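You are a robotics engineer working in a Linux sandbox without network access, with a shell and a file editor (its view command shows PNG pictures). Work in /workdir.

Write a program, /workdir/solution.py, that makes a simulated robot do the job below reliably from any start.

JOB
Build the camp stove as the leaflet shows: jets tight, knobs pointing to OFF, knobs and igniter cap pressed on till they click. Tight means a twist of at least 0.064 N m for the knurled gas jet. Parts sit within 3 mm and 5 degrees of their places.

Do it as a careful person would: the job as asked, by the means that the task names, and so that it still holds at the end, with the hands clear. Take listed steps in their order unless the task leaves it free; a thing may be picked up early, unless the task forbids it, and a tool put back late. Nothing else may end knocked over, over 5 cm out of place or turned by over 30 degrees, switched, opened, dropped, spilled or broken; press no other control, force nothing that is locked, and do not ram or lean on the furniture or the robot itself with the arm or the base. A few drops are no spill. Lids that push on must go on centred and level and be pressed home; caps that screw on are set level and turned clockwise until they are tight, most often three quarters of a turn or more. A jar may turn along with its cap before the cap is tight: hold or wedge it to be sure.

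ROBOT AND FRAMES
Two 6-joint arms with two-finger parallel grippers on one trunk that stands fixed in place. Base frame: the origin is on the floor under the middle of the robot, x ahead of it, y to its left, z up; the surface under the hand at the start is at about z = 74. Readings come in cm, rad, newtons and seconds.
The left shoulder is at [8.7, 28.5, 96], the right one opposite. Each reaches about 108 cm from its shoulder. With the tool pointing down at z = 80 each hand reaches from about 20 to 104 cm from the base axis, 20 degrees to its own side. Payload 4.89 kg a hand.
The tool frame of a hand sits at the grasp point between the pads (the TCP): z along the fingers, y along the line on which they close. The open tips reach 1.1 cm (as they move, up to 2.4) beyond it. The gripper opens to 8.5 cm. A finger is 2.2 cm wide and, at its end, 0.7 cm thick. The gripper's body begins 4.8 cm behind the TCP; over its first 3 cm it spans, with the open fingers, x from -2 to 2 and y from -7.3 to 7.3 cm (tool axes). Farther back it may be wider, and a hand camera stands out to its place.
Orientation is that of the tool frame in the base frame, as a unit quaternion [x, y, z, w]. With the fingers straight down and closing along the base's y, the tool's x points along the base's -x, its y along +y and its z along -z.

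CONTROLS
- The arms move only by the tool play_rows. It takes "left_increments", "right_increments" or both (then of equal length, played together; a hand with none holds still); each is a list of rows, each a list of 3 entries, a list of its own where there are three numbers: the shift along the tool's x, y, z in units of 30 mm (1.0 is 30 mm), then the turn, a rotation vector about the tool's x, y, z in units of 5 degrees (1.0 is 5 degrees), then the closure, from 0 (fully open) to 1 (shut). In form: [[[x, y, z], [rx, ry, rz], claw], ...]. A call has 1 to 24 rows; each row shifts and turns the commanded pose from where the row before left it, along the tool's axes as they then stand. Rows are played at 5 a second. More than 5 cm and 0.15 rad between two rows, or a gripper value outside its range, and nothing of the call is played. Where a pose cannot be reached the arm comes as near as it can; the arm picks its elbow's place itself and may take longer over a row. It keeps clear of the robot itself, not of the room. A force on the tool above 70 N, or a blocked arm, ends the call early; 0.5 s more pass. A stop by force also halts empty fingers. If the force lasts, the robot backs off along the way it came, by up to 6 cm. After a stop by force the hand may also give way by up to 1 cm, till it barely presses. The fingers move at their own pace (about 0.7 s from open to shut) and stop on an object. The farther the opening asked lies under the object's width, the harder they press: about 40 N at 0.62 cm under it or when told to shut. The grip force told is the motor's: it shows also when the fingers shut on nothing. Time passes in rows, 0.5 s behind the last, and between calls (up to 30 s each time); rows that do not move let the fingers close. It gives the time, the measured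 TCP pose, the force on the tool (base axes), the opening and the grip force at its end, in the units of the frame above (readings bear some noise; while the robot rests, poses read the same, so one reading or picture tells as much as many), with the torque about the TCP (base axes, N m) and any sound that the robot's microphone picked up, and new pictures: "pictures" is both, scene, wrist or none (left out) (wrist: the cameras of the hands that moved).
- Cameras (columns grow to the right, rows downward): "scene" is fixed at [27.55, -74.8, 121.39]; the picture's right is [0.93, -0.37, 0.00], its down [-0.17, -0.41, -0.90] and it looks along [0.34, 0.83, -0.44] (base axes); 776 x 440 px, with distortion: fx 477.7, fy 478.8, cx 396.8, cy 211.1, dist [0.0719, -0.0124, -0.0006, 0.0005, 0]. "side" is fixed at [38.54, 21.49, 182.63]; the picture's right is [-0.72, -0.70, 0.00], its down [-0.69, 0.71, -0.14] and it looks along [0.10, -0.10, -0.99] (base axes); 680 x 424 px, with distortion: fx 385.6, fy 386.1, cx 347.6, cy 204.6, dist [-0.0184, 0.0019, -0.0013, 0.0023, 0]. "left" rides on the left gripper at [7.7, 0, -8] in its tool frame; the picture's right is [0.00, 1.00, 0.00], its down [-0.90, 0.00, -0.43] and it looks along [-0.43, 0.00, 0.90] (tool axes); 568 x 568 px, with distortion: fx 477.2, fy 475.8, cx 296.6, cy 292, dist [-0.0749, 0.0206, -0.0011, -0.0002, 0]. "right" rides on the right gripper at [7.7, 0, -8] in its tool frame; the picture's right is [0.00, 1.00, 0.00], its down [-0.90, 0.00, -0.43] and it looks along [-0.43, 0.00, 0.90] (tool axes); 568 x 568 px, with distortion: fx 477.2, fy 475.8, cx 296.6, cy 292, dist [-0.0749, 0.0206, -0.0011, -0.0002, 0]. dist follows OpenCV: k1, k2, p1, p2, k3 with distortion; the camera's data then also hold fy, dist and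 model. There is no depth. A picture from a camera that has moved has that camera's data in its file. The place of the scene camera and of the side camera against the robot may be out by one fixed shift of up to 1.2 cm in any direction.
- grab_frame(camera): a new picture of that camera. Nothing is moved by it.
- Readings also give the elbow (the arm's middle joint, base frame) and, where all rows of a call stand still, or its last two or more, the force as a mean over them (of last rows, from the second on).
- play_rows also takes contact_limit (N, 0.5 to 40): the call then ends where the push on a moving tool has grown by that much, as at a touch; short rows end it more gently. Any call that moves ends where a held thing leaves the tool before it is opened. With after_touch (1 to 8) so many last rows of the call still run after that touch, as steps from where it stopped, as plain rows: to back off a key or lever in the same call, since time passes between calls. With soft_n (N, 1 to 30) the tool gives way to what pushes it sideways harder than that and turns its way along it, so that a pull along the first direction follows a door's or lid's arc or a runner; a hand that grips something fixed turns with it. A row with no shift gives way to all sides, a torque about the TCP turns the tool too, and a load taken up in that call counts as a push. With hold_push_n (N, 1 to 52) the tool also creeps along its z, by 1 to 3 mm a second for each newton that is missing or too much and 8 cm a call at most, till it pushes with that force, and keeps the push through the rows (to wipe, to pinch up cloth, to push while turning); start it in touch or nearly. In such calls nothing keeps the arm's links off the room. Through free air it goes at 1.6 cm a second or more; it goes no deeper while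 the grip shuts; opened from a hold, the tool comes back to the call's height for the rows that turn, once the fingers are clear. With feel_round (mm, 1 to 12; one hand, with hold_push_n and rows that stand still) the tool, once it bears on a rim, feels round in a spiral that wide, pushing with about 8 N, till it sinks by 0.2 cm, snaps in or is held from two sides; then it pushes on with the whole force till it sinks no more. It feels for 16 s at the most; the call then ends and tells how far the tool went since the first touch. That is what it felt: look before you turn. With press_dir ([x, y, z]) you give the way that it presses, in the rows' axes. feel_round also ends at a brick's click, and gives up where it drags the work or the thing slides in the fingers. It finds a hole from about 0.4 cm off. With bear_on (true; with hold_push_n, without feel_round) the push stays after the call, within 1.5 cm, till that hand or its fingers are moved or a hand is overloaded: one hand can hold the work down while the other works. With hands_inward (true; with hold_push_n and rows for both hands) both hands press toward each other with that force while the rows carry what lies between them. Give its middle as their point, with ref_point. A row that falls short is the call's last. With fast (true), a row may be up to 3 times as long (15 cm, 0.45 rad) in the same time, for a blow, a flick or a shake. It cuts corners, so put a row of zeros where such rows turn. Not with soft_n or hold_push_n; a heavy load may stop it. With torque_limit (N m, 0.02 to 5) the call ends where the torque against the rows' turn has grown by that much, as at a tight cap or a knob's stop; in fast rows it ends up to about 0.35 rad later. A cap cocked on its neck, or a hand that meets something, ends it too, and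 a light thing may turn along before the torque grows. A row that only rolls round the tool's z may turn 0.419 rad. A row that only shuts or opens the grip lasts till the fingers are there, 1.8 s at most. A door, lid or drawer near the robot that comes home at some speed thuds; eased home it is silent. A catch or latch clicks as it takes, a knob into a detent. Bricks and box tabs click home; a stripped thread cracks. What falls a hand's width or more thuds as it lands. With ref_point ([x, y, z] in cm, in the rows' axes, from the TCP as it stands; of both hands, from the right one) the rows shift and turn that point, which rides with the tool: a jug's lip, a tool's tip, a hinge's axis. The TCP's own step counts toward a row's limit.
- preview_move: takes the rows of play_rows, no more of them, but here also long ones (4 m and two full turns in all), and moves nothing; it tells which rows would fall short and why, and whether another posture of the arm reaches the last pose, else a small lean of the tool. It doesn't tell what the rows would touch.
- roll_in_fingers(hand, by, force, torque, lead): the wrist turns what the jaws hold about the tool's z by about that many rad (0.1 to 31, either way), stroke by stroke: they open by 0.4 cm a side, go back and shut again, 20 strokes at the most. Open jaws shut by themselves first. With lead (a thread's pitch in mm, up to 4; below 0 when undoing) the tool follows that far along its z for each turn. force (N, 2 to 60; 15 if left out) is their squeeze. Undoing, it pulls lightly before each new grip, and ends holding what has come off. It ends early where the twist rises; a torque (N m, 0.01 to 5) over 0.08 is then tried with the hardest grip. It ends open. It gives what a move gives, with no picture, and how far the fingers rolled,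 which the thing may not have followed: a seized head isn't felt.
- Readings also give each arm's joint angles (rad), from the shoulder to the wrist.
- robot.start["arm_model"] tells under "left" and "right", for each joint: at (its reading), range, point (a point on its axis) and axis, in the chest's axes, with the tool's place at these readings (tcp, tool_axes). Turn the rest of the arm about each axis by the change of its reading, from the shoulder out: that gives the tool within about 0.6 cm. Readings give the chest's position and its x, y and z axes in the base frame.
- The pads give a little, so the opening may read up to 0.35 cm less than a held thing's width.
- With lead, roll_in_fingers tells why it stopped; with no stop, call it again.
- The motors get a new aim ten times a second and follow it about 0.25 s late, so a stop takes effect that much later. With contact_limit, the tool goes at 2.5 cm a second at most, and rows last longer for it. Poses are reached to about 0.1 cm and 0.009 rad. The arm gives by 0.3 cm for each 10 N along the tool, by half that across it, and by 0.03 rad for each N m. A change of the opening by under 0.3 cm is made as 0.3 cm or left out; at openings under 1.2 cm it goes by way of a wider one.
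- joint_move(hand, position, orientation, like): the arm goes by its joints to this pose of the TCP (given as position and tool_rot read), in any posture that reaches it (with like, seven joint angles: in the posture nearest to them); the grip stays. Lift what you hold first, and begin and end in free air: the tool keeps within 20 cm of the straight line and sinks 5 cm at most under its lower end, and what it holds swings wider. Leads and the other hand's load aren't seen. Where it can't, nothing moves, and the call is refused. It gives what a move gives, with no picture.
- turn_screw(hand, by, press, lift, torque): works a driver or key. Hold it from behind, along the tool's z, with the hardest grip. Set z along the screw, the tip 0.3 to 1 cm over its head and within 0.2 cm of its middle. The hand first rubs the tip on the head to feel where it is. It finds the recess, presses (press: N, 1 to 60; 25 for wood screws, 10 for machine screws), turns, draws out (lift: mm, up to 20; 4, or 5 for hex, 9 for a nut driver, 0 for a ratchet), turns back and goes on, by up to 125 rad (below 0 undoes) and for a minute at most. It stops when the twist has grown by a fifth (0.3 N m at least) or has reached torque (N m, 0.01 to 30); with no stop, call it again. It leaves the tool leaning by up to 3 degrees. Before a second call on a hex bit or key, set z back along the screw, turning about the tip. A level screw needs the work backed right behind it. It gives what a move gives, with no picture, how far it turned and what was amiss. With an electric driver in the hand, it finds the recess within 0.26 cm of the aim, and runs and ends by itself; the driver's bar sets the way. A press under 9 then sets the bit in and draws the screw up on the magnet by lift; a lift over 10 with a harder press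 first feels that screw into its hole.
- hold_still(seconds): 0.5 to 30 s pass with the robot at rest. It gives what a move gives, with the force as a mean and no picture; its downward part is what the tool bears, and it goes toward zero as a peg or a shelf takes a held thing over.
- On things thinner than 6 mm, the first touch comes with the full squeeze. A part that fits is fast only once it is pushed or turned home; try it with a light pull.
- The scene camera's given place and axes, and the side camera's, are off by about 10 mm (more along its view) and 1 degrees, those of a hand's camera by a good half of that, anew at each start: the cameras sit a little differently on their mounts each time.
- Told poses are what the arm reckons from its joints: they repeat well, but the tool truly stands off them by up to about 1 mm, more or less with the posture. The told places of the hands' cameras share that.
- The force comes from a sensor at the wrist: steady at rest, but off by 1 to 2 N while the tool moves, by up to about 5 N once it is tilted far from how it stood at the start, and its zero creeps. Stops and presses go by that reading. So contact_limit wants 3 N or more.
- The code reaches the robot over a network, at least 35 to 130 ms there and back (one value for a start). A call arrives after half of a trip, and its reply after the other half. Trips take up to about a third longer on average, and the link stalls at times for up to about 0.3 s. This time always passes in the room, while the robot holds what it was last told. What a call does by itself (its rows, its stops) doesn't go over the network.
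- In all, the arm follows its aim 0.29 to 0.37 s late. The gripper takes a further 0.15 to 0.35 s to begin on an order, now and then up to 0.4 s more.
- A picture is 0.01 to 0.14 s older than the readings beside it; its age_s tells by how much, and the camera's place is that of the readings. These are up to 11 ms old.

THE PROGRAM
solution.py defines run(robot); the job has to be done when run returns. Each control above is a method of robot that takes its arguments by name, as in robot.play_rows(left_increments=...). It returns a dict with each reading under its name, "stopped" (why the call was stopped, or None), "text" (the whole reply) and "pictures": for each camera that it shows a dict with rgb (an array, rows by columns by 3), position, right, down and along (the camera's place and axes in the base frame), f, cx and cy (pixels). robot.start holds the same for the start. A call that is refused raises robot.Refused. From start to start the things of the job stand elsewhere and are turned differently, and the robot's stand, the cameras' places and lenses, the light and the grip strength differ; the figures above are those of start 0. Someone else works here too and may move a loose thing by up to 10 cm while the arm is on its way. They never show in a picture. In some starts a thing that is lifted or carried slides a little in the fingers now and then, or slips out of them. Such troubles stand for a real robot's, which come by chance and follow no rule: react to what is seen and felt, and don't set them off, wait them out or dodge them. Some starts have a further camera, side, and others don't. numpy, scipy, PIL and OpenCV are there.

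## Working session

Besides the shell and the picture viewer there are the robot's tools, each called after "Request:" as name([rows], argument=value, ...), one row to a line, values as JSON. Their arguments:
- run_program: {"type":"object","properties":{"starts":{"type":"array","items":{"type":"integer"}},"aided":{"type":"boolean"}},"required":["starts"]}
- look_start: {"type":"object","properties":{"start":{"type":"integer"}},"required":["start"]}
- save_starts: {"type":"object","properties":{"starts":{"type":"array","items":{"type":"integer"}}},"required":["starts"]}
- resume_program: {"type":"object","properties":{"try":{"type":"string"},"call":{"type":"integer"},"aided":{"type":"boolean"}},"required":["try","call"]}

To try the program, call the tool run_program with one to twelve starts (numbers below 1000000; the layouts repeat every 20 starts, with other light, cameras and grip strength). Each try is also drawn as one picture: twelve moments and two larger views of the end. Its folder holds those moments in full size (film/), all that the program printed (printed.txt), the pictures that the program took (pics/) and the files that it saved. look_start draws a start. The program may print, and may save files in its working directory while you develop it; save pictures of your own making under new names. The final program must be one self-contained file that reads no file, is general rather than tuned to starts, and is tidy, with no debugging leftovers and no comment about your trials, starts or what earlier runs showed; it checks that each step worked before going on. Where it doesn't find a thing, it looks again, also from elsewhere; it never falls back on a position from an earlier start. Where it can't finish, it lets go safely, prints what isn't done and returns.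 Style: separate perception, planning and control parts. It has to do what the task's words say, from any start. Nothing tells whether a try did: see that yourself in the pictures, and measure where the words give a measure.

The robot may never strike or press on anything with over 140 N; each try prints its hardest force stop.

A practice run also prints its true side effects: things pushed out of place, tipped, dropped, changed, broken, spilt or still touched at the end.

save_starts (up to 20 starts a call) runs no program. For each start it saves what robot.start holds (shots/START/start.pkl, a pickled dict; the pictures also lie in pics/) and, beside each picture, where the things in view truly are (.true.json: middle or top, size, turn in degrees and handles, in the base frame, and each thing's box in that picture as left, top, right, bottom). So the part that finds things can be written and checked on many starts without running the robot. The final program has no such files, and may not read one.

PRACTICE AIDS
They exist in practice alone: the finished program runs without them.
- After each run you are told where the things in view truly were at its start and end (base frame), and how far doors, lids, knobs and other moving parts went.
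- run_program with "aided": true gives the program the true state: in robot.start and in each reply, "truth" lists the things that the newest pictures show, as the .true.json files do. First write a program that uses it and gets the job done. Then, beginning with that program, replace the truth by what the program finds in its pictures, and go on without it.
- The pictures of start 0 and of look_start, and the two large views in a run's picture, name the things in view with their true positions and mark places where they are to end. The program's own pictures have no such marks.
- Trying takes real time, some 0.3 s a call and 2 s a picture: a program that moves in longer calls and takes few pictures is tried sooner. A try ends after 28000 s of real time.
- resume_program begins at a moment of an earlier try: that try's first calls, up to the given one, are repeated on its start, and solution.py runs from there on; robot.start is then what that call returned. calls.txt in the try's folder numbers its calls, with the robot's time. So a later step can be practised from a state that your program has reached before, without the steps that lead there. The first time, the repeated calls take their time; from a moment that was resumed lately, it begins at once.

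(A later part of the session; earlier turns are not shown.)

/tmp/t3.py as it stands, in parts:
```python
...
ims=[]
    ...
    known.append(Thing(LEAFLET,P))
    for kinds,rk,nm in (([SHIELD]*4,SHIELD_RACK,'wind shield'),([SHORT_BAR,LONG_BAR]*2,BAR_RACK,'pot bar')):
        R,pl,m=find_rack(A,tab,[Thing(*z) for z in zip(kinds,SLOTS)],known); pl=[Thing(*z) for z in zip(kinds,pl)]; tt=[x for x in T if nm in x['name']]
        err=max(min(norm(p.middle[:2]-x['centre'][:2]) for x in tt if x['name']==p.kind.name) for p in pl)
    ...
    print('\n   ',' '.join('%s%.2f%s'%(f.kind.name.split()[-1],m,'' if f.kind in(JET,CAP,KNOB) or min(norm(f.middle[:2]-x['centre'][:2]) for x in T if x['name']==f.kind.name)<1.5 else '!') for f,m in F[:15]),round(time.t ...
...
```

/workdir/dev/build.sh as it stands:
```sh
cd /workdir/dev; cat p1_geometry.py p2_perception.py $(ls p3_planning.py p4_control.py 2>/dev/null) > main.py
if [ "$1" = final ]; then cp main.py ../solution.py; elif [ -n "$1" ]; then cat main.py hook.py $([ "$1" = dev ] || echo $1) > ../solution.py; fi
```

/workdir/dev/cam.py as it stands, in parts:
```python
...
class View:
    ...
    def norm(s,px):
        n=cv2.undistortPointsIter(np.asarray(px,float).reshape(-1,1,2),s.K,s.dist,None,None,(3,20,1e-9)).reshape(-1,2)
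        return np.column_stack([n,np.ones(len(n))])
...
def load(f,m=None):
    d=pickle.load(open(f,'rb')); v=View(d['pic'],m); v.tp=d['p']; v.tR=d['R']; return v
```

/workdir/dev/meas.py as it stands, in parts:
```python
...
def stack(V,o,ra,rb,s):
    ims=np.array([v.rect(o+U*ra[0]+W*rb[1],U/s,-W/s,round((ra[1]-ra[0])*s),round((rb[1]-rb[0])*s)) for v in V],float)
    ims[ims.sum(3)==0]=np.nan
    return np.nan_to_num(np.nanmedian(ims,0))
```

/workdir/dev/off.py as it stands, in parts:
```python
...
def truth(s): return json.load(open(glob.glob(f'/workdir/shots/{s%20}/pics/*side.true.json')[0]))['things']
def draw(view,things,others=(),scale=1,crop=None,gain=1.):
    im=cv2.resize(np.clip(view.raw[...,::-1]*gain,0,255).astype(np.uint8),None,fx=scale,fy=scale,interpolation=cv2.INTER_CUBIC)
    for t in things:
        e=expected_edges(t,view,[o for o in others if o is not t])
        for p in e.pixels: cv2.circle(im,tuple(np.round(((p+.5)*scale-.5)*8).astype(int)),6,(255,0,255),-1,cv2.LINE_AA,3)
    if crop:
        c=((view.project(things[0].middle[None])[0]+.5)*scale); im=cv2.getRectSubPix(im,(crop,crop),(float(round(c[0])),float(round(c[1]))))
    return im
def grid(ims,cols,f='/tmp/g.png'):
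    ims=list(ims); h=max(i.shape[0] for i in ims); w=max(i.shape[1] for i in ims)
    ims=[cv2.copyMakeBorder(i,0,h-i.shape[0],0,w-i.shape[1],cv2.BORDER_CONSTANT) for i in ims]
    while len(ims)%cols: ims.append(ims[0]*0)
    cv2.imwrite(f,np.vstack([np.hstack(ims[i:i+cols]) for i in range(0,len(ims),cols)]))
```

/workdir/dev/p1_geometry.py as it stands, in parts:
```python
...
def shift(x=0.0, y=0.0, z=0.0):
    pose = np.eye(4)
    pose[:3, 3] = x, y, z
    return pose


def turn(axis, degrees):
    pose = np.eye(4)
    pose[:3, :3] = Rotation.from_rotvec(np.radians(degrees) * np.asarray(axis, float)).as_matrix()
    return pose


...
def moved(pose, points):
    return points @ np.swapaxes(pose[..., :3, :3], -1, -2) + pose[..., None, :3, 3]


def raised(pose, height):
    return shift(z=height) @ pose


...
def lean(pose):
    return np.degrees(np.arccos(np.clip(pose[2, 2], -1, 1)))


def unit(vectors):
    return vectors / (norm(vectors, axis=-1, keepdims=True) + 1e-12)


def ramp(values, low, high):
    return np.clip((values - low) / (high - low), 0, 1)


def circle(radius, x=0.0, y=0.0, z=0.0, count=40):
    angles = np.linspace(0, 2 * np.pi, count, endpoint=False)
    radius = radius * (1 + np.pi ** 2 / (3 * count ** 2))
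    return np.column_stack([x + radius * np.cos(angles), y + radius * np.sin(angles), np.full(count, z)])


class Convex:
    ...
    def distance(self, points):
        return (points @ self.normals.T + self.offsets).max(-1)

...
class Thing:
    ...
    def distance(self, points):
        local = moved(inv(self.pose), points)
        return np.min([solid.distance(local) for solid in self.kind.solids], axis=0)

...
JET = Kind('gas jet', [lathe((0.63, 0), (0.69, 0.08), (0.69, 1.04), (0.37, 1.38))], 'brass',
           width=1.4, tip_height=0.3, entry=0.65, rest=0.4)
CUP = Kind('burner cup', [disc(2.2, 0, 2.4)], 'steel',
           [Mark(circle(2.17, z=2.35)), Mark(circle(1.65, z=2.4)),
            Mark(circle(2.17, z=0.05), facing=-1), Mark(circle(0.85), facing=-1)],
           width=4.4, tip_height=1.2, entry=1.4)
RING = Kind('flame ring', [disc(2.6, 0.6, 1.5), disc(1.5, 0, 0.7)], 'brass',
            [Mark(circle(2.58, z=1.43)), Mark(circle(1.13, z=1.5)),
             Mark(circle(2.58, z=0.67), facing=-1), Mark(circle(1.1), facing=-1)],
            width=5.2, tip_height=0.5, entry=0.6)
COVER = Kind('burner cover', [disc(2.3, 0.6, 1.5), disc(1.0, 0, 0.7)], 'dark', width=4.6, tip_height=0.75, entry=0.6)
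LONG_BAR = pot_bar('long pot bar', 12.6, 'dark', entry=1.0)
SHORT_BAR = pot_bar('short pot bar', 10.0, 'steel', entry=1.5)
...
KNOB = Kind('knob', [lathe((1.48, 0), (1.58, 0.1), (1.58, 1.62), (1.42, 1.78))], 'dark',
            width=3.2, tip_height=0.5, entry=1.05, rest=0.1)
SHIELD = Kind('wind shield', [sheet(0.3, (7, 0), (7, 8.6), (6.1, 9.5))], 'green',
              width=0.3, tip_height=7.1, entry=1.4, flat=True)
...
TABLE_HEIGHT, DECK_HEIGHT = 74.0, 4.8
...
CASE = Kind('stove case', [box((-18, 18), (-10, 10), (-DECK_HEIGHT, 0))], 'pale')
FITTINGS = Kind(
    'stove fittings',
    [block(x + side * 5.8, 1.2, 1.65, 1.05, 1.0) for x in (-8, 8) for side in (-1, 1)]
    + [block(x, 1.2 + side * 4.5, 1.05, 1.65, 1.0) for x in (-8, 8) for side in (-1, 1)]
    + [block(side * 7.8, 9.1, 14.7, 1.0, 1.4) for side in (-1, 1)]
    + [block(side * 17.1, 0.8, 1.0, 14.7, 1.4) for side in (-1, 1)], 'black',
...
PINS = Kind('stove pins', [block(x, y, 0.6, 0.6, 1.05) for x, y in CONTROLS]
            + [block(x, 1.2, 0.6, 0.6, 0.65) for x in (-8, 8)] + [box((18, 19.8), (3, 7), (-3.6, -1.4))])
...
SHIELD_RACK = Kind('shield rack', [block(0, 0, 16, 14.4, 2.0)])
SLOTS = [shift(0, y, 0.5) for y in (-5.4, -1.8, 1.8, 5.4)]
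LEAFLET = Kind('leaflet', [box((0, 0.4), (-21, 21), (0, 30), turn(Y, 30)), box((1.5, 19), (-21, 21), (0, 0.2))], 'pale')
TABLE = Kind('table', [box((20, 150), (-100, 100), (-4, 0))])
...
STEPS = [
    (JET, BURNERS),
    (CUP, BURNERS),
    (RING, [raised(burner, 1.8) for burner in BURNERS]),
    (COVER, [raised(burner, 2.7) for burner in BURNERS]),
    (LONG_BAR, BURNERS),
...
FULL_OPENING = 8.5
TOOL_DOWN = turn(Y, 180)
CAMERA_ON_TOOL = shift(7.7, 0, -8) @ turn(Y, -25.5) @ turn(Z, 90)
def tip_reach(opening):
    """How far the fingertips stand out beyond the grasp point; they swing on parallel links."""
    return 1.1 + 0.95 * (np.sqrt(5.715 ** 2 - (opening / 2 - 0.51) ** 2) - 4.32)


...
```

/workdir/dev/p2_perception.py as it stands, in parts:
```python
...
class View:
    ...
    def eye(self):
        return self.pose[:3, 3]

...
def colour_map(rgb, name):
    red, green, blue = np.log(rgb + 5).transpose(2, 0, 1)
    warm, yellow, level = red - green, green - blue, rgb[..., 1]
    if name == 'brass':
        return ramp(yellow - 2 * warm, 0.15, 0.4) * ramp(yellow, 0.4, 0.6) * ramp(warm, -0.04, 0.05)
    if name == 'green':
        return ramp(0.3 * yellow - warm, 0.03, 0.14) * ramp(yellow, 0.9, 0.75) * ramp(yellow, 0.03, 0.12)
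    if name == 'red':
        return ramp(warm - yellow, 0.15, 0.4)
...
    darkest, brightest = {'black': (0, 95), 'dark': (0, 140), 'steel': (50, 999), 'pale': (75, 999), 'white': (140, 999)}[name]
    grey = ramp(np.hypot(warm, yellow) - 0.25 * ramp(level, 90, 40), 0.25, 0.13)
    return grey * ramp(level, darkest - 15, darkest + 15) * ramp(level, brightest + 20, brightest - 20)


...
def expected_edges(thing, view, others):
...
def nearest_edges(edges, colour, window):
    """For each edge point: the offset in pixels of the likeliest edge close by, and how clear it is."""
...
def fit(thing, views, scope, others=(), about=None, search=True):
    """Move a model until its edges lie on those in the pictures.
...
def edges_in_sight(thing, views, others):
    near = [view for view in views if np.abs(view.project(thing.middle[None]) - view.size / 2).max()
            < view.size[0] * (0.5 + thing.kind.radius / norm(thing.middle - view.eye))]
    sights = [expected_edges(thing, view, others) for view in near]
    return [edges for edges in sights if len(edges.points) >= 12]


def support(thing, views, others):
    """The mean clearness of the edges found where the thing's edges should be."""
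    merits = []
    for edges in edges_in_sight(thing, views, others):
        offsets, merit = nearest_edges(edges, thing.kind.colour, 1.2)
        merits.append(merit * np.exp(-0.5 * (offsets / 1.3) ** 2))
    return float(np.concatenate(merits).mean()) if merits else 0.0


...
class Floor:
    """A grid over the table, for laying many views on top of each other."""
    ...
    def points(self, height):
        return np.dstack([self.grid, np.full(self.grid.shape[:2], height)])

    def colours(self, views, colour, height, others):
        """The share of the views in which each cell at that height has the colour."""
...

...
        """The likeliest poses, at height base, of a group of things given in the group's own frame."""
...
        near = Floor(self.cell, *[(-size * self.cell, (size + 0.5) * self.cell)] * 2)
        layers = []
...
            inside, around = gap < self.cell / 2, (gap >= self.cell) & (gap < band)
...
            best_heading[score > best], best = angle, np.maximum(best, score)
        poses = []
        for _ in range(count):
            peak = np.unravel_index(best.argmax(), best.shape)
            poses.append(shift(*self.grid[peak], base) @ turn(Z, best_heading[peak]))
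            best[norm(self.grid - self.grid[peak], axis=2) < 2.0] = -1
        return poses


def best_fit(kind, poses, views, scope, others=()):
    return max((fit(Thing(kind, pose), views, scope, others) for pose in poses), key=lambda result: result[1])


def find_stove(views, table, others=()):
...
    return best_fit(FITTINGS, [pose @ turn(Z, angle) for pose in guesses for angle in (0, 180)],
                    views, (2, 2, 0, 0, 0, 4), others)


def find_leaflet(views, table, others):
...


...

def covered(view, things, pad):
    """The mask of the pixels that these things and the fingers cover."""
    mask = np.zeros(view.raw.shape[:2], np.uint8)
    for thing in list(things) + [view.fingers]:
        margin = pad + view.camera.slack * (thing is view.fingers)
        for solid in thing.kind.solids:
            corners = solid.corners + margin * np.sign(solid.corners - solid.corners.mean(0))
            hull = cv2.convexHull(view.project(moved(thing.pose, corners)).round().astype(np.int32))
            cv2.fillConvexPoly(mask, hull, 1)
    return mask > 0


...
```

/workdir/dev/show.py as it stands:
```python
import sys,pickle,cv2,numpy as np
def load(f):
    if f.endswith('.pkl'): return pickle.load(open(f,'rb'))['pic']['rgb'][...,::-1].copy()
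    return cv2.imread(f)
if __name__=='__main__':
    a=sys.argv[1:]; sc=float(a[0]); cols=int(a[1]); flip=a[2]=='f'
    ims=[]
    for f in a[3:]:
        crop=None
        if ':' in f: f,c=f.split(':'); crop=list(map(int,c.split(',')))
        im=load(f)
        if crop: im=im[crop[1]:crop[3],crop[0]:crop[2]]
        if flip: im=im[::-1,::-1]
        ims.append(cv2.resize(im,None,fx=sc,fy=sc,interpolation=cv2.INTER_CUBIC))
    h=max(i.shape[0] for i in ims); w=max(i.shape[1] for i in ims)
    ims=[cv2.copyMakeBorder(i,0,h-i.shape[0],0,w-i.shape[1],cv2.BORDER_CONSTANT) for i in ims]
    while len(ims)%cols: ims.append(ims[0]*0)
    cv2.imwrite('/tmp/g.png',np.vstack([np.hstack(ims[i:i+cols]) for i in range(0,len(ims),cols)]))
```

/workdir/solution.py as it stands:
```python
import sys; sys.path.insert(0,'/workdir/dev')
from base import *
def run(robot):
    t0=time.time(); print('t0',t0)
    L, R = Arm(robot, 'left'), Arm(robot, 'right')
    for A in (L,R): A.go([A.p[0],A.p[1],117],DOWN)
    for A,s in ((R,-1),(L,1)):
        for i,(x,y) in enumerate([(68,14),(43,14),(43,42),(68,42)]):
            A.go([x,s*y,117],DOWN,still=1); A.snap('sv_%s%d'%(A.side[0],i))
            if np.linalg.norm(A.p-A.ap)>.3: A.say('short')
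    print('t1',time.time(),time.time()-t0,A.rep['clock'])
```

```bash
cd /workdir; python - <<'E'
p='dev/p2_perception.py'; s=open(p).read()
a=s.index("    def match("); b=s.index("def covered")
s=s[:a]+'''    def match(self, views, things, base, heights, band, step, others=(), count=4, colour=None):
        """The likeliest poses, at height base, of a group of things given in the group's own frame."""
        size = int((max(norm(moved(t.pose, t.kind.corners)[:, :2], axis=1).max() for t in things) + band) / self.cell)
        near = Floor(self.cell, *[(-size * self.cell, (size + 0.5) * self.cell)] * 2)
        layers = []
        for kind, height in itertools.product({thing.kind: 0 for thing in things}, heights):
            gap = np.min([thing.distance(near.points(height)) for thing in things if thing.kind is kind], axis=0)
            inside, around = gap < self.cell / 2, (gap >= self.cell) & (gap < band)
            layers.append((self.colours(views, colour or kind.colour, base + height, others),
                           (inside / inside.sum() - around / around.sum()).astype(np.float32)))
        best, best_heading = np.full((2,) + self.grid.shape[:2], -1.0)
        for angle in np.arange(-180, 180, step):
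            rotation = cv2.getRotationMatrix2D((size, size), float(angle), 1)
            score = sum(cv2.filter2D(layer, -1, cv2.warpAffine(kernel, rotation, kernel.shape)) for layer, kernel in layers)
            best_heading[score > best], best = angle, np.maximum(best, score)
        poses = []
        for _ in range(count):
            peak = np.unravel_index(best.argmax(), best.shape)
            poses.append(shift(*self.grid[peak], base) @ turn(Z, best_heading[peak]))
            best[norm(self.grid - self.grid[peak], axis=2) < 2.0] = -1
        return poses


def best_fit(kind, poses, views, scope, others=()):
    return max((fit(Thing(kind, pose), views, scope, others) for pose in poses), key=lambda result: result[1])


def find_stove(views, table, others=()):
    guesses = Floor(0.5).match(views, [Thing(CASE, np.eye(4))], table + DECK_HEIGHT, [-0.01], 2.5, 3, count=3)
    return best_fit(FITTINGS, [pose @ turn(Z, angle) for pose in guesses for angle in (0, 180)],
                    views, (2, 2, 0, 0, 0, 4), others)


def find_leaflet(views, table, others):
    guesses = Floor(1.0).match(views, [Thing(LEAFLET, np.eye(4))], table, [0.1, 4, 8], 4, 5, others, 5, 'print')
    guesses = [fit(Thing(LEAFLET, pose), views, (4, 4, 0, 0, 0, 8), others)[0] for pose in guesses]
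    return best_fit(LEAFLET, guesses, views, (2, 2, 0, 0, 0, 4), others)


def find_rack(views, table, layout, others):
    """A rack's pose, the poses of the plates in it and their support; layout has the plates in the rack's frame."""
    top = layout[0].pose[2, 3] + layout[0].kind.high[2]
    racks = []
    for rack in Floor(0.3).match(views, layout, table, [top - 0.2, top - 1.2], 1.7, 3, others, 3):
        for pose in (rack, rack @ turn(Z, 180))[:len({plate.kind for plate in layout})]:
            fits = [fit(Thing(plate.kind, pose @ plate.pose), views, (1.2, 0.6, 0, 5, 0, 3), others) for plate in layout]
            racks.append((pose, [plate for plate, _ in fits], np.mean([merit for _, merit in fits])))
    return max(racks, key=lambda result: result[2])


'''+s[b:]
s=s.replace('''    darkest, brightest =''','''    if name == 'print':
        detail = np.abs(np.log((level + 5) / (cv2.GaussianBlur(level, (0, 0), 3) + 5)))
        paper = colour_map(rgb, 'pale')
        return paper * ramp(cv2.GaussianBlur(detail * cv2.erode(colour_map(rgb, 'steel'), np.ones((9, 9))), (0, 0), 10), 0.005, 0.02)
    darkest, brightest =''')
s=s.replace("0.15 * ramp(level, 80, 30), 0.25, 0.13)","0.25 * ramp(level, 90, 40), 0.25, 0.13)")
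open(p,'w').write(s)
s=open('/tmp/t3.py').read()
s=s.replace("([SHIELD],SHIELD_RACK","([SHIELD]*4,SHIELD_RACK").replace("[SHORT_BAR,LONG_BAR],BAR","[SHORT_BAR,LONG_BAR]*2,BAR").replace("R,pl,m=find_rack(A,tab,kinds,SLOTS,known);","R,pl,m=find_rack(A,tab,[Thing(*z) for z in zip(kinds,SLOTS)],known); pl=[Thing(*z) for z in zip(kinds,pl)];")
s+='''    for f,m in F[9:13]:
        v=max(A,key=lambda v:len(expected_edges(f,v,known).points)); im=draw(v,[f],known,scale=1.5,crop=120); cv2.putText(im,'%d %s %.2f'%(s,f.kind.name.split()[-1],m),(0,12),0,.4,(255,255,255)); ims.append(im)
grid(ims,12,'/tmp/g%s.png'%sys.argv[1])
'''
open('/tmp/t3.py','w').write(s)
E
sh dev/build.sh; python /tmp/t3.py 0 1 2 3 4 5 > /tmp/o1 & python /tmp/t3.py 6 7 8 9 10 11 > /tmp/o2; wait; cat /tmp/o1 /tmp/o2; python dev/show.py 1.3 1 n /tmp/g0.png /tmp/g6.png
```

```text
0 leaf [103.69 -10.63 -96.11] 0.13 2.1 wind shield 0.8 0.41 8.4 pot bar 0.7 0.42 19.6 
    cover0.73 knob0.72 cover0.69 knob0.66 cap0.65 cup0.64 jet0.64 cup0.62 ring0.62 ring0.61 jet0.57 cap0.34 cover0.28! cover0.27! cup0.26! 24.9
1 leaf [ 98.52   6.35 177.87] 0.18 1.6 wind shield 0.5 0.39 7.9 pot bar 0.3 0.35 21.8 
    cap0.86 knob0.75 cover0.73 cover0.67 ring0.65 knob0.64 ring0.63 cup0.61 cup0.57 cap0.56 jet0.56 knob0.49 knob0.48 knob0.28 knob0.26 26.0
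2 leaf [ 123.25    1.74 -176.9 ] 0.34 1.4 wind shield 0.3 0.39 7.1 pot bar 0.3 0.35 15.3 
    cover0.77 cover0.76 knob0.72 cap0.71 jet0.70 jet0.66 knob0.64 cup0.62 ring0.61 ring0.59 cup0.57 knob0.38 cup0.25! cup0.25! knob0.20 19.0
3 leaf [106.82   8.07  97.12] 0.14 2.3 wind shield 0.3 0.42 10.1 pot bar 0.7 0.31 21.0 
    cover0.77 knob0.71 cover0.68 cap0.66 cup0.62 jet0.62 ring0.60 knob0.59 cup0.59 jet0.59 ring0.58 knob0.51 cap0.43 knob0.41 knob0.29 24.9
4 leaf [126.69  -5.01 175.61] 0.16 1.7 wind shield 0.6 0.34 7.6 pot bar 0.4 0.32 22.5 
    cover0.79 cover0.76 knob0.70 knob0.69 cap0.69 jet0.67 ring0.65 jet0.64 cup0.59 cup0.58 ring0.57 knob0.25 cup0.23! cup0.23! cup0.23! 26.4
5 leaf [100.07  30.79  88.33] 0.13 1.9 wind shield 0.5 0.37 8.1 pot bar 0.4 0.4 17.1 
    cover0.72 cover0.72 knob0.70 cap0.64 knob0.64 ring0.63 cup0.58 cup0.56 ring0.53 jet0.49 jet0.46 knob0.45 cover0.40! knob0.40 cap0.31 21.5
6 leaf [122.8 -13.  -90.2] 0.11 1.5 wind shield 1.0 0.4 8.1 pot bar 1.0 0.3 22.9 
    cover0.78 cover0.75 knob0.75 knob0.74 ring0.63 cap0.63 ring0.62 cup0.61 jet0.58 cup0.58 jet0.51 cover0.29! cover0.27! knob0.25 knob0.24 26.5
7 leaf [110.1    4.69  91.96] 0.16 2.2 wind shield 0.5 0.39 7.2 pot bar 0.3 0.34 17.4 
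    cover0.79 cover0.78 knob0.75 knob0.73 jet0.72 cap0.69 jet0.67 ring0.65 ring0.64 cup0.62 cup0.58 cap0.43 cup0.28! knob0.26 cover0.25! 20.7
8 leaf [107.18   2.8   86.54] 0.15 1.7 wind shield 0.2 0.4 6.7 pot bar 0.2 0.34 16.9 
    knob0.75 knob0.74 cover0.72 cover0.70 cap0.69 cup0.62 ring0.62 jet0.61 cup0.60 ring0.59 jet0.59 cup0.33! cup0.28! knob0.27 knob0.27 22.3
9 leaf [115.79 -13.3  -94.74] 0.08 2.0 wind shield 0.6 0.32 7.4 pot bar 0.6 0.39 19.1 
    cover0.83 cap0.79 knob0.74 cover0.72 knob0.70 jet0.69 ring0.64 cup0.63 cup0.61 cap0.57 ring0.56 jet0.46 knob0.31 cover0.28! knob0.27 23.7
10 leaf [123.99 -15.48 -87.04] 0.1 1.5 wind shield 0.4 0.33 6.6 pot bar 0.5 0.37 17.1 
    cover0.79 jet0.69 knob0.67 cap0.67 cup0.62 ring0.62 knob0.57 jet0.56 ring0.54 cover0.48 cup0.46 knob0.41 knob0.32 cover0.30! cover0.28! 20.1
11 leaf [ 110.27    9.87 -178.43] 0.13 1.6 wind shield 0.6 0.39 9.7 pot bar 0.3 0.42 20.7 
    cover0.76 cover0.75 jet0.73 cap0.68 ring0.65 knob0.64 jet0.63 cup0.63 knob0.60 ring0.59 cup0.59 knob0.57 knob0.36 knob0.25 knob0.23 23.8
```

View /tmp/g.png

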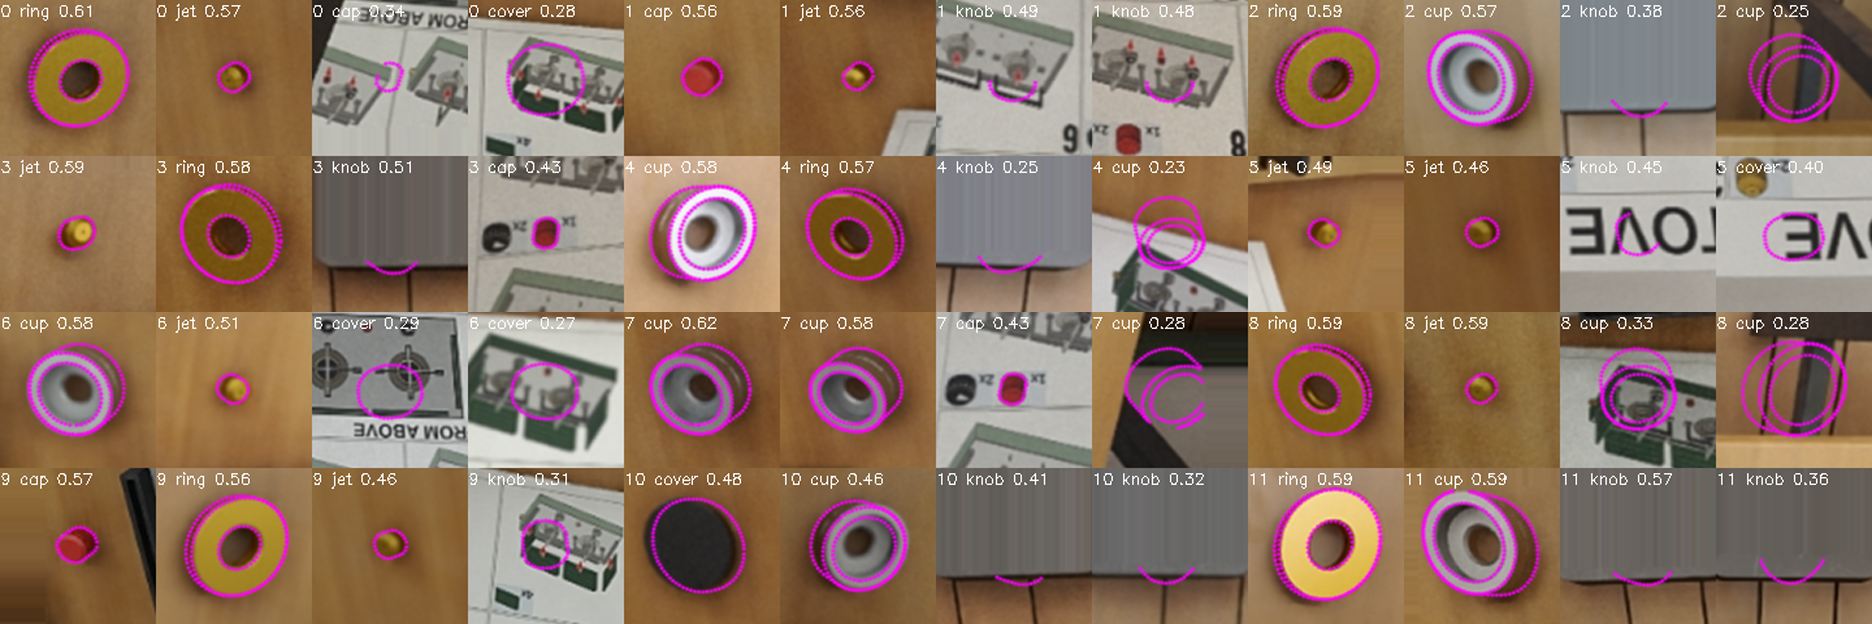

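```bash
cd /workdir; python - <<'E'
p='dev/p2_perception.py'; s=open(p).read()
s=s.replace("heights, band, step, others=(), count=4, colour=None","heights, band, headings, others=(), count=3, colour=None")
s=s.replace("for angle in np.arange(-180, 180, step):","for angle in headings:")
s=s.replace("[-0.01], 2.5, 3, count=3)","[-0.01], 2.5, range(0, 180, 3))")
s=s.replace("[0.1, 4, 8], 4, 5, others, 5, 'print')","[0.1, 4, 8], 4, range(-35, 36, 5),\n                               others, 5, 'print')")
s=s.replace("1.7, 3, others, 3):","1.7, range(0, 360, 4), others):")
s=s.replace('''        for pose in (rack, rack @ turn(Z, 180))[:len({plate.kind for plate in layout})]:
            fits = [fit(Thing(plate.kind, pose @ plate.pose), views, (1.2, 0.6, 0, 5, 0, 3), others) for plate in layout]
            racks.append((pose, [plate for plate, _ in fits], np.mean([merit for _, merit in fits])))
''','''        fits = [fit(Thing(plate.kind, rack @ plate.pose), views, (1.2, 0.6, 0, 5, 0, 3), others) for plate in layout]
        racks.append((rack, [pose for pose, _ in fits], np.mean([merit for _, merit in fits])))
''')
s=s.replace('''    merits = []
    for edges in edges_in_sight(thing, views, others):
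        offsets, merit = nearest_edges(edges, thing.kind.colour, 1.2)
        merits.append(merit * np.exp(-0.5 * (offsets / 1.3) ** 2))
    return float(np.concatenate(merits).mean()) if merits else 0.0
''','''    merits, share = [], 0.0
    for edges in edges_in_sight(thing, views, others):
        offsets, merit = nearest_edges(edges, thing.kind.colour, 1.2)
        merits.append(merit * np.exp(-0.5 * (offsets / 1.3) ** 2))
        share = max(share, edges.share)
    if not merits:
        return 0.0
    merits = np.concatenate(merits)
    return float(merits.mean() * min(1.0, max(share / 0.7, len(merits) / 120)))
''')
open(p,'w').write(s)
E
sh dev/build.sh; export OMP_NUM_THREADS=1 OPENBLAS_NUM_THREADS=1; python /tmp/t3.py 0 1 2 3 4 5 > /tmp/o1 & python /tmp/t3.py 6 7 8 9 10 11 > /tmp/o2; wait; cat /tmp/o1 /tmp/o2 | cut -c1-150
```

```text
0 leaf [84.16  6.07 -5.48] 0.61 1.4 wind shield 0.8 0.41 5.4 pot bar 0.7 0.43 13.0 
    cover0.73 knob0.72 cover0.69 knob0.66 cap0.65 cup0.64 jet0.64 cup0.62 ring0.62 ring0.61 jet0.57 cover0.21! cup0.18! cup0.18! cup0.18! 14.8
1 leaf [89.12  6.84 -2.98] 0.67 1.3 wind shield 0.5 0.39 4.9 pot bar 0.3 0.35 12.7 
    knob0.75 cover0.73 cover0.67 ring0.65 knob0.64 ring0.63 cup0.61 cup0.57 cap0.56 jet0.56 jet0.53 cover0.25! knob0.24 knob0.24 cover0.23! 14.9
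2 leaf [104.27   0.72   3.11] 0.66 1.1 wind shield 0.3 0.4 4.9 pot bar 0.3 0.35 12.3 
    cover0.77 cover0.76 knob0.72 cap0.71 jet0.70 jet0.66 knob0.64 cup0.62 ring0.61 ring0.59 cup0.57 cup0.25! cup0.25! cup0.20! cup0.19! 15.6
3 leaf [88.22 -7.5   9.13] 0.68 1.4 wind shield 0.3 0.42 5.1 pot bar 0.4 0.32 13.0 
    cover0.77 knob0.71 cover0.68 cap0.66 cup0.62 jet0.62 ring0.60 knob0.59 cup0.59 jet0.59 ring0.58 cup0.27! cup0.25! cup0.20! knob0.18 14.7
4 leaf [103.46  -2.8  -18.3 ] 0.66 1.0 wind shield 0.5 0.33 4.8 pot bar 0.7 0.32 12.8 
    cover0.79 cover0.76 knob0.70 knob0.69 cap0.69 jet0.67 ring0.65 jet0.64 cup0.59 cup0.58 ring0.57 cup0.23! cover0.21! cup0.21! cup0.21! 15.8
5 leaf [79.13 17.97 -0.32] 0.52 1.1 wind shield 0.5 0.37 4.8 pot bar 0.4 0.4 11.7 
    cover0.72 cover0.72 knob0.70 cap0.64 knob0.64 ring0.63 cup0.58 cup0.56 ring0.53 jet0.51 jet0.46 knob0.29 cover0.17! cup0.16! cup0.14! 13.1
6 leaf [102.82   5.5   -2.99] 0.68 1.6 wind shield 1.0 0.4 5.5 pot bar 1.0 0.3 13.2 
    cover0.78 cover0.75 knob0.75 knob0.74 ring0.63 cap0.63 ring0.62 cup0.61 jet0.58 cup0.58 jet0.51 cover0.22! cover0.21! cup0.21! cup0.21! 16.0
7 leaf [89.68 -9.23  2.34] 0.65 1.1 wind shield 0.4 0.4 4.6 pot bar 0.3 0.34 12.4 
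    cover0.79 cover0.78 knob0.75 knob0.73 jet0.72 cap0.69 jet0.67 ring0.65 ring0.64 cup0.62 cup0.58 cup0.28! cover0.25! cup0.19! knob0.11 14.0
8 leaf [ 85.44 -10.03  -3.21] 0.68 1.3 wind shield 0.3 0.39 4.9 pot bar 0.2 0.35 12.6 
    knob0.75 knob0.74 cover0.72 cover0.70 cap0.69 cup0.62 ring0.62 jet0.61 cup0.60 ring0.59 jet0.59 cup0.28! cup0.25! cup0.19! cup0.17! 14.5
9 leaf [ 99.39   6.16 -13.66] 0.68 1.1 wind shield 0.6 0.32 4.8 pot bar 0.6 0.39 12.8 
    cover0.83 knob0.74 cover0.72 knob0.70 jet0.69 ring0.64 cup0.63 cup0.61 cap0.57 ring0.56 jet0.46 cover0.24! cup0.19! cup0.19! knob0.17 15.7
10 leaf [99.73  1.97  9.21] 0.63 1.3 wind shield 1.4 0.33 5.1 pot bar 0.5 0.37 13.1 
    cover0.79 jet0.69 knob0.67 cap0.67 cup0.62 ring0.62 knob0.57 jet0.56 ring0.54 cover0.48 cup0.46 cover0.28! knob0.24 cup0.18! cup0.17! 15.4
11 leaf [ 95.03   9.37 -11.37] 0.65 1.1 wind shield 0.6 0.39 4.7 pot bar 0.3 0.42 11.5 
    cover0.76 cover0.75 jet0.73 cap0.68 ring0.65 knob0.64 jet0.63 cup0.63 knob0.60 ring0.59 cup0.59 knob0.25 knob0.22 knob0.21 knob0.20 14.4
```

```bash
cd /workdir; cat > dev/p3_planning.py <<'E'


# ====================================================================== planning

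class Kinematics:
    """Closed-form reach of one arm, elbow up, with the link lengths taken from the robot's model."""

    def __init__(self, model, chest):
        points, axes = np.array(model['point']) + chest, np.array(model['axis'])
        self.base = points[0]
        self.upper_arm = norm(np.cross(points[3] - points[1], axes[1]))
        self.forearm = norm(np.cross(points[4] - points[3], axes[1]))
        self.offset = (points[5] - points[0]) @ axes[1]
        self.wrist = norm(np.cross(points[6] - points[5], axes[6]))
        self.hand = norm(np.cross(np.array(model['tcp']) + chest - points[5], axes[5]))

    def solve(self, tools):
        """For tool poses: the reach in reserve (below 0 if out of reach), the wrist's roll and the links."""
        along = tools[:, :3, 2]
        wrist = tools[:, :3, 3] - self.hand * along
        out = wrist - self.base
        radius = norm(out[:, :2], axis=1)
        bearing = np.arctan2(out[:, 1], out[:, 0]) - np.arcsin(np.clip(self.offset / radius, -1, 1))
        ahead = np.column_stack([np.cos(bearing), np.sin(bearing), 0 * bearing])
        across = np.cross(Z, ahead)
        link = unit(np.cross(along, across))
        knuckle = wrist - self.wrist * link
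        forward, up = ((knuckle - self.base) * ahead).sum(1), knuckle[:, 2] - self.base[2]
        span = np.hypot(forward, up)
        bend = (self.upper_arm ** 2 + span ** 2 - self.forearm ** 2) / (2 * self.upper_arm * span)
        rise = np.arctan2(up, forward) + np.arccos(np.clip(bend, -1, 1))
        elbow = self.base + self.upper_arm * (np.cos(rise)[:, None] * ahead + np.sin(rise)[:, None] * Z)
        roll = np.degrees(np.arctan2(-(tools[:, :3, 1] * link).sum(1), -(tools[:, :3, 0] * link).sum(1)))
        pitch = np.degrees(np.arctan2(link[:, 2], (link * ahead).sum(1)))
        awkward = ((np.abs((along * across).sum(1)) > 0.95) | (np.abs(roll) > 171) | (pitch < -70) | (pitch > 105)
                   | (radius < 26) | (span < 24) | (rise > np.radians(135)))
        reserve = np.where(awkward, -9.0, self.upper_arm + self.forearm - 0.35 - span)
        inner = knuckle - self.offset * across
        links = [wrist, knuckle, inner] + [inner + share * (elbow - inner) for share in (0.2, 0.4, 0.6, 0.8, 1.0)]
        return reserve, roll, np.stack(links, 1)


LINK_RADIUS = 6.0
HAND_BODY = np.array([(0, -1.7, -7, 2.2), (0, 1.7, -7, 2.2), (0, 0, -10.5, 4), (0, 0, -14, 4), (0, 0, -18, 4.4),
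                      (8.3, 0, -9.3, 2.4), (5, 0, -11.5, 1.8)])


def hand_shape(opening, closed=None):
    """Spheres (x, y, z, radius) that make up the hand; the tips stand out as far as they will when closed."""
    tip, inner = tip_reach(opening if closed is None else closed), opening / 2
    finger = [(x, inner + y, tip - back, 0) for x in (-1.1, -0.55, 0, 0.55, 1.1)
              for y, back in ((0, 0), (0.35, 0), (0.7, 0), (1.4, 0.65))]
    finger += [(x, inner + y, tip - back, 0) for x in (-1.1, 1.1) for y in (0, 0.7, 1.4) for back in (0.65, 1.3, 2, 2.8, 3.6)]
    finger += [(x, y, z, radius) for x in (-0.5, 0.5) for y, z, radius in (
        (inner + 1.2, tip - 4.5, 1.0), (inner + 2.2, tip - 5.2, 1.1), (inner / 2 + 3.8, tip / 2 - 6.4, 1.2), (5.3, -7.6, 1.4))]
    finger = np.array(finger)
    return np.vstack([finger, finger * (1, -1, 1, 1), HAND_BODY])


def load_shape(kind, pose):
    """Points on a held part, in the frame in which the part has this pose."""
    if kind.flat:
        points = [(x, 0, z) for x in np.linspace(kind.low[0], kind.high[0], 15) for z in np.linspace(0, kind.high[2], 7)]
    else:
        points = np.vstack([circle(kind.high[0], z=z, count=12) for z in (0, kind.high[2])])
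    points = moved(pose, np.array(points))
    return np.column_stack([points, np.zeros(len(points))])


def gaps(points, radii, things):
    """For each set of spheres, the least distance to the things, up to 3 cm."""
    least = np.full(points.shape[:2], 3.0)
    radii = np.broadcast_to(radii, least.shape)
    for thing in things:
        near = ((points - thing.middle) ** 2).sum(2) < (thing.kind.radius + radii + 3) ** 2
        if near.any():
            least[near] = np.minimum(least[near], thing.distance(points[near]) - radii[near])
    return least.min(1)


class Planner:
    """Plans for one arm among the things that the scene knows of."""
    ROOM_SIDE = 74.0

    def __init__(self, kinematics, scene):
        self.kinematics, self.scene = kinematics, scene
        self.other_arm = np.zeros((0, 4))

    def spheres(self, tools, shape):
        reserve, roll, links = self.kinematics.solve(tools)
        points = np.concatenate([moved(tools, shape[:, :3]), links], 1)
        return reserve, roll, points, np.r_[shape[:, 3], np.full(links.shape[1], LINK_RADIUS)]

    def check(self, tools, shape, things):
        """The reserve of reach, the roll and the clearance at each tool pose."""
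        reserve, roll, points, radii = self.spheres(tools, shape)
        gap, able = np.full(len(tools), -9.0), reserve > 0
        if able.any():
            points = points[able]
            least = np.minimum(gaps(points, radii, things), (self.ROOM_SIDE - np.abs(points[..., 1]) - radii).min(1))
            for *centre, radius in self.other_arm:
                least = np.minimum(least, (norm(points - centre, axis=2) - radii).min(1) - radius)
            gap[able] = least
        return reserve, roll, gap

    def costs(self, tools, shape, close=(), lift=0.0):
        """How awkward each tool pose is, inf if it can't be had. The hand may come right up to things in `close`."""
        flat = tools.reshape(-1, 4, 4)
        apart = [thing for thing in self.scene.things() if thing not in close]
        reserve, roll, gap = self.check(flat, shape, apart)
        able = gap > 0.2
        if able.any() and close:
            able[able] = self.check(flat[able], shape, close)[2] > 0.04
        if able.any() and lift:
            able[able] = self.check(raised(flat[able], lift), shape, apart)[2] > 0.2
        cost = 2.5 * ramp(gap, 1.0, 0.2) + ramp(reserve, 5, 0) + (roll / 180) ** 2
        return np.where(able, cost, np.inf).reshape(tools.shape[:-2])

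    def viewpoint(self, target, direction, distance, size, near, loyalty=1.0):
        """A tool pose, turned much like `near`, from which the camera sees a thing of that size along direction."""
        tools = np.concatenate([VIEW_TURNS, YAWS @ near])
        wish = direction @ tools[:, :3, :3]
        lowest = np.degrees(np.arctan(size / distance)) - 4
        forward = np.clip(np.degrees(np.arctan2(-wish[:, 0], wish[:, 2])), lowest, max(lowest, 28))
        sideways = np.clip(np.degrees(np.arctan2(wish[:, 1], wish[:, 2])), -17, 17)
        rays = unit(np.column_stack([-np.tan(np.radians(forward)), np.tan(np.radians(sideways)), np.ones(len(tools))]))
        tools[:, :3, 3] = target - np.einsum('kij,kj->ki', tools[:, :3, :3], distance * rays + CAMERA_ON_TOOL[:3, 3])
        miss = np.degrees(np.arccos(np.clip((rays * unit(wish)).sum(1), -1, 1)))
        swing = np.degrees(Rotation.from_matrix(near[:3, :3].T @ tools[:, :3, :3]).magnitude())
        cost = miss / 10 + loyalty * swing / 90 + self.costs(tools, hand_shape(FULL_OPENING) + (0, 0, 0, 1.0))
        return tools[cost.argmin()] if np.isfinite(cost.min()) else None

    def within_reach(self, tool):
        inward = unit((self.kinematics.base - tool[:3, 3]) * (1, 1, 0))
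        tools = np.array([shift(*inward * step) @ tool for step in np.arange(0, 25, 0.5)])
        return tools[(self.kinematics.solve(tools)[0] > 0.1).argmax()]

    def route(self, start, goal, shape, things):
        """Tool poses, one a row, that lead clear of everything from start to goal; None if there is no way."""
        ends = np.array([start, goal])
        _, rolls, end_gaps = self.check(ends, shape, things)
        lowest = max(start[2, 3], goal[2, 3])
        for height, inward in [(None, 0)] + [(lowest + up, inward) for inward in (0, 12) for up in range(0, 34, 3)]:
            keys = [start, goal]
            if height is not None:
                tops = [shift(*unit((self.kinematics.base - end[:3, 3]) * (1, 1, 0)) * inward) @ raised(end, height - end[2, 3])
                        for end in ends]
                keys = [start] + [self.within_reach(top) for top in tops] + [goal]
            for extra in (0, 360, -360):
                path = np.concatenate([glide(a, b, extra if index == len(keys) // 2 - 1 else 0)
                                       for index, (a, b) in enumerate(zip(keys, keys[1:]))])
                reserve, roll, _ = self.kinematics.solve(path)
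                if np.abs(np.diff(np.r_[rolls[0], roll])).max() < 60:
                    break
            else:
                continue
            fine = np.concatenate([path, halfway(path)])
            away = norm(fine[:, None, :2, 3] - ends[:, :2, 3], axis=2)
            needed = np.minimum((np.minimum(0.6 * end_gaps, end_gaps - 0.1) + 0.1 * away).min(1), 1.8)
            if reserve.min() > -0.1 and (self.check(fine, shape, things)[2] >= needed).all():
                return path
        return None


YAWS = np.array([turn(Z, angle) for angle in range(0, 360, 15)])
VIEW_TURNS = np.concatenate([YAWS @ turn(Y, pitch) @ turn(X, bank) @ TOOL_DOWN
                             for pitch in (-30, -15, 0, 15, 30) for bank in (-15, 0, 15)])


def glide(start, goal, extra=0.0, stride=4.5, swing=7.5):
    """Poses from start (left out) to goal that ease in and out; extra adds whole turns about the vertical."""
    x, y, z, w = Rotation.from_matrix(goal[:3, :3] @ start[:3, :3].T).as_quat()
    yaw = (np.degrees(2 * np.arctan2(z, w)) + 180) % 360 - 180 + extra
    rest = Rotation.from_matrix((turn(Z, -yaw) @ goal)[:3, :3] @ start[:3, :3].T).as_rotvec()
    way = goal[:3, 3] - start[:3, 3]
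    size = max(norm(way) / stride, np.hypot(yaw, np.degrees(norm(rest))) / swing)
    count = int(np.ceil(size)) + 2 if size > 0.3 else 1
    pace = np.minimum(np.minimum(np.arange(1, count + 1), np.arange(count, 0, -1)), 3)
    shares = (np.cumsum(pace) / pace.sum())[:, None]
    poses = np.tile(np.eye(4), (count, 1, 1))
    turning = Rotation.from_rotvec(shares * np.radians(yaw) * Z) * Rotation.from_rotvec(shares * rest)
    poses[:, :3, :3] = turning.as_matrix() @ start[:3, :3]
    poses[:, :3, 3] = start[:3, 3] + shares * way
    return poses


def halfway(path):
    middles = path[1:].copy()
    middles[:, :3, 3] = (path[1:, :3, 3] + path[:-1, :3, 3]) / 2
    return middles


def symmetries(kind):
    return YAWS[:1] if kind is KNOB else YAWS[::12] if kind.flat else YAWS


def upright_grasps(kind):
    """Tool poses on a standing part, in the part's frame, and what each costs."""
    grasps, costs, reach = [], [], tip_reach(kind.width)
    if kind.flat:
        end = kind.high[0] - 1.4
        for along, tilt in itertools.product((0, -2, 2, -end, end), range(-60, 61, 15)):
            grasps.append(shift(along, 0, kind.tip_height + 1) @ turn(Y, tilt) @ TOOL_DOWN @ shift(z=1 - reach))
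            costs.append(abs(tilt) / 12 + 0.3 * abs(along))
    else:
        for yaw, tilt in itertools.product(YAWS if kind is KNOB else YAWS[:1], range(-36, 37, 12)):
            inset = max(0.45, 1.1 - abs(tilt) / 30)
            grasps.append(yaw @ shift(z=kind.tip_height + inset * abs(np.sin(np.radians(tilt)))) @ turn(Y, tilt)
                          @ TOOL_DOWN @ shift(np.sign(tilt) * (1.1 - inset), 0, -reach))
            costs.append(abs(tilt) / 6)
    return np.array(grasps), np.array(costs)


def wide_opening(kind):
    return 2.3 if kind.flat else kind.width + 1.4


def release_opening(kind):
    return 2.3 if kind.flat else kind.width + 0.7


def approach_height(kind):
    return 3.5 if kind.flat else 5.0


def grasp_costs(planner, kind, pose, grasps, opening, close):
    """For each grasp on a part at this pose: the cost and the best of the part's equal poses."""
    poses = pose @ symmetries(kind)
    costs = planner.costs(poses[:, None] @ grasps, hand_shape(opening, kind.width), close, approach_height(kind))
    return costs.min(0), poses[costs.argmin(0)]


@dataclass
class Carry:
    """One arm takes a part at pose `source` with a grasp and leaves it at pose `goal`."""
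    cost: float
    side: str
    source: np.ndarray
    grasp: np.ndarray
    goal: np.ndarray


def plan_carry(planners, scene, part, goal):
    """The best way for a single arm to bring a standing part to a goal; its cost is inf if there is none."""
    grasps, costs = upright_grasps(part.kind)
    options = []
    for side, planner in planners.items():
        take, sources = grasp_costs(planner, part.kind, part.pose, grasps, wide_opening(part.kind), scene.bases() + [part])
        leave, goals = grasp_costs(planner, part.kind, goal, grasps, release_opening(part.kind), scene.bases() + [part])
        best = (costs + take + leave).argmin()
        options.append(Carry((costs + take + leave)[best], side, sources[best], grasps[best], goals[best]))
    return min(options, key=lambda option: option.cost)


class Scene:
    """What is known of the things on the table."""

    def __init__(self):
        self.table = Thing(TABLE, shift(z=TABLE_HEIGHT))
        self.stove = []     # case, fittings and pins
        self.fixtures = []  # leaflet and racks
        self.loose = []
        self.fitted = []

    @property
    def level(self):
        return self.table.pose[2, 3]

    @property
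    def stove_pose(self):
        return self.stove[0].pose

    def place_stove(self, pose):
        if self.stove:
            change = pose @ inv(self.stove_pose)
            for thing in self.stove + self.fitted:
                thing.pose = change @ thing.pose
        else:
            self.stove = [Thing(kind, pose) for kind in (CASE, FITTINGS, PINS)]

    def things(self):
        return [self.table] + self.stove + self.fixtures + self.loose + self.fitted

    def bases(self):
        """The things that parts stand on, which the fingertips have to come close to."""
        burners = [part for part in self.fitted if part.kind in (JET, CUP, RING)]
        return [self.table, self.stove[0], self.stove[2]] + burners
E
sh dev/build.sh; cat > /tmp/t4.py <<'E'
import sys,os; sys.path.insert(0,'/workdir/dev')
from off import *
K={k.name:k for k in (CUP,RING,COVER,LONG_BAR,SHORT_BAR,SHIELD)}; K['knurled gas jet']=JET
for s in range(20):
    st=pickle.load(open(f'/workdir/shots/{s}/start.pkl','rb')); T=truth(s); sc=Scene(); t=time.time()
    P={h:Planner(Kinematics(st['arm_model'][h],np.array(st['chest position'])),sc) for h in ('left','right')}
    if s==0:
        for h in P:
            k=P[h].kinematics; tool=shift(*st[h+'_position'])@TOOL_DOWN; r=k.solve(tool[None]); print(vars(k),r[0],r[1],r[2][0,-1],st[h+'_elbow'])
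    sc.place_stove(shift(*T[0]['centre'][:2],78.8)@turn(Z,T[0]['yaw'])@shift(-.9))
    for x in T[1:]:
        k=K[x['name']]; sc.loose.append(Thing(k,shift(*x['centre'][:2],74.5 if k.flat else 74)@turn(Z,x['yaw'])))
    out=[]
    for kind,seats in STEPS:
        for seat in seats:
            parts=[p for p in sc.loose if p.kind is kind]; goal=sc.stove_pose@seat
            if not parts: parts=[Thing(kind,shift(sc.stove_pose[0,3]-18,5,74))]; sc.loose+=parts
            c,p=min(((plan_carry(P,sc,p,goal),p) for p in parts),key=lambda r:r[0].cost)
            tl=round(lean(c.grasp@TOOL_DOWN))
            out.append(kind.name.split()[-1][:3]+('!!' if np.isinf(c.cost) else c.side[0].upper()+(str(tl) if tl else '')))
            sc.loose.remove(p); p.pose=goal; sc.fitted.append(p)
    print(s,T[0]['centre'][:2],' '.join(out),round(time.time()-t,1))
E
python /tmp/t4.py
```

```text
{'base': array([ 5.99, 42.  , 96.  ]), 'upper_arm': np.float64(42.49468522435063), 'forearm': np.float64(39.19757756361605), 'offset': np.float64(-13.399766000000001), 'wrist': np.float64(10.000012207442353), 'hand': np.float64(24.207607232786767)} [22.26] [-11.1] [ 12.73  43.32 137.94] [12.91, 42.61, 137.89]
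{'base': array([  5.99, -42.  ,  96.  ]), 'upper_arm': np.float64(42.50039630134365), 'forearm': np.float64(39.2034112172561), 'offset': np.float64(13.399896), 'wrist': np.float64(10.00089307069103), 'hand': np.float64(24.2042463702604)} [20.79] [-11.58] [ 20.27 -39.07 135.92] [20.2, -38.41, 135.9]
0 [56.3, 3.1] jetL jetL cupR cupL rinL rinL covR covR barL barL barL barL capL knoL knoL shiR shiR shiR shiR 4.2
1 [67.6, 0.2] jetR jet!! cupR cupL rinR rinR covR covL barL barL barL barL capL knoL knoL shiR shiR shiR shiR 3.7
2 [87.4, 8.5] jetL jetL12 cupL cupR12 rinL rinL12 covL covR12 barL barL barL barL capL knoL knoL shiL45 shiL30 shiL30 shiR 2.2
3 [61.3, -0.5] jetL jetL cupR cupL rinR rinL covR covL barL barL barL barL capL knoL knoL shiR shiR shiR shiR 3.9
4 [80.9, 4.6] jetL jetR cupL cupR rinL rinR covL covR barL barL barL barL capR knoL knoL shiL30 shiL45 shiR15 shiR 2.8
5 [59.1, 8.8] jetL jetL cupR cupL rinL rinR covL covL barL barL barL barL capL knoL knoL shiR shiR shiL shiR 3.9
6 [77.6, -1.2] jetL jetR cupL cupR12 rinL rinR covL covR barL barL barL barL capR knoL knoL shiR shiR15 shiR15 shiR 3.0
7 [63.0, -0.9] jetR jetL cupR cupL rinL rinL covR covL barL barL barL barL capL knoL knoL shiR shiR shiR shiR 3.9
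8 [70.4, 0.2] jetL jetR cupR cupL rinL rinL covL covL barL barL barL barL capL knoL knoL shiR shiR shiR shiR 3.7
9 [80.9, 6.0] jetL jetR cupL cupR rinL rinL covL12 covR barL barL barL barL capR knoL knoL shiR15 shiL45 shiR30 shiR 2.7
10 [73.0, 9.1] jetL jetR cupL cupR rinL rinL covL covR barL barL barL barL capR knoL knoL shiR shiL15 shiR15 shiR 3.2
11 [67.6, 14.2] jetL jetL cupL cupR rinL rinL covL covL barL barL barL barL capL knoL knoL shiR shiL shiL shiR 3.3
12 [63.0, 3.3] jetL jet!! cupR cupL rinL rinL covL covL barL barL barL barL capL knoL knoL shiR shiR shiR shiR 3.8
13 [58.0, 9.1] jetR jetR cupL cupL rinL rinR covL covR barL barL barL barL capL knoL knoL shiR shiR shiL shiR 3.9
14 [70.1, 15.2] jetL jetR cupL cupL rinL rinL covL covL barL barL barL barL capL knoL knoL shiL shiL shiL shiR 3.1
15 [65.4, 14.5] jetR jetL cupL cupL rinR rinL covL covR barL barL barL barL capL knoR knoL shiR shiL shiR shiL 3.9
16 [73.0, -5.9] jetL jet!! cupR cupL rinR rinL covL covR barL barL barL barL capL knoL knoL shiR shiR shiR shiR 3.4
17 [62.0, 8.6] jetL jetR12 cupL cupR rinR rinL covL covR barL barL barL barL capL knoL knoL shiR shiL shiL shiR 3.7
18 [58.0, -5.9] jetR jetR cupR cupL rinR rinL covR covL barL barL barL barL capL knoL knoL shiR shiR shiR shiR 3.8
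19 [73.2, 9.1] jetL jetR cupL cupR rinL rinR covL covL barL barL barL barL capR knoL knoL shiR shiL shiL15 shiR 3.3
```

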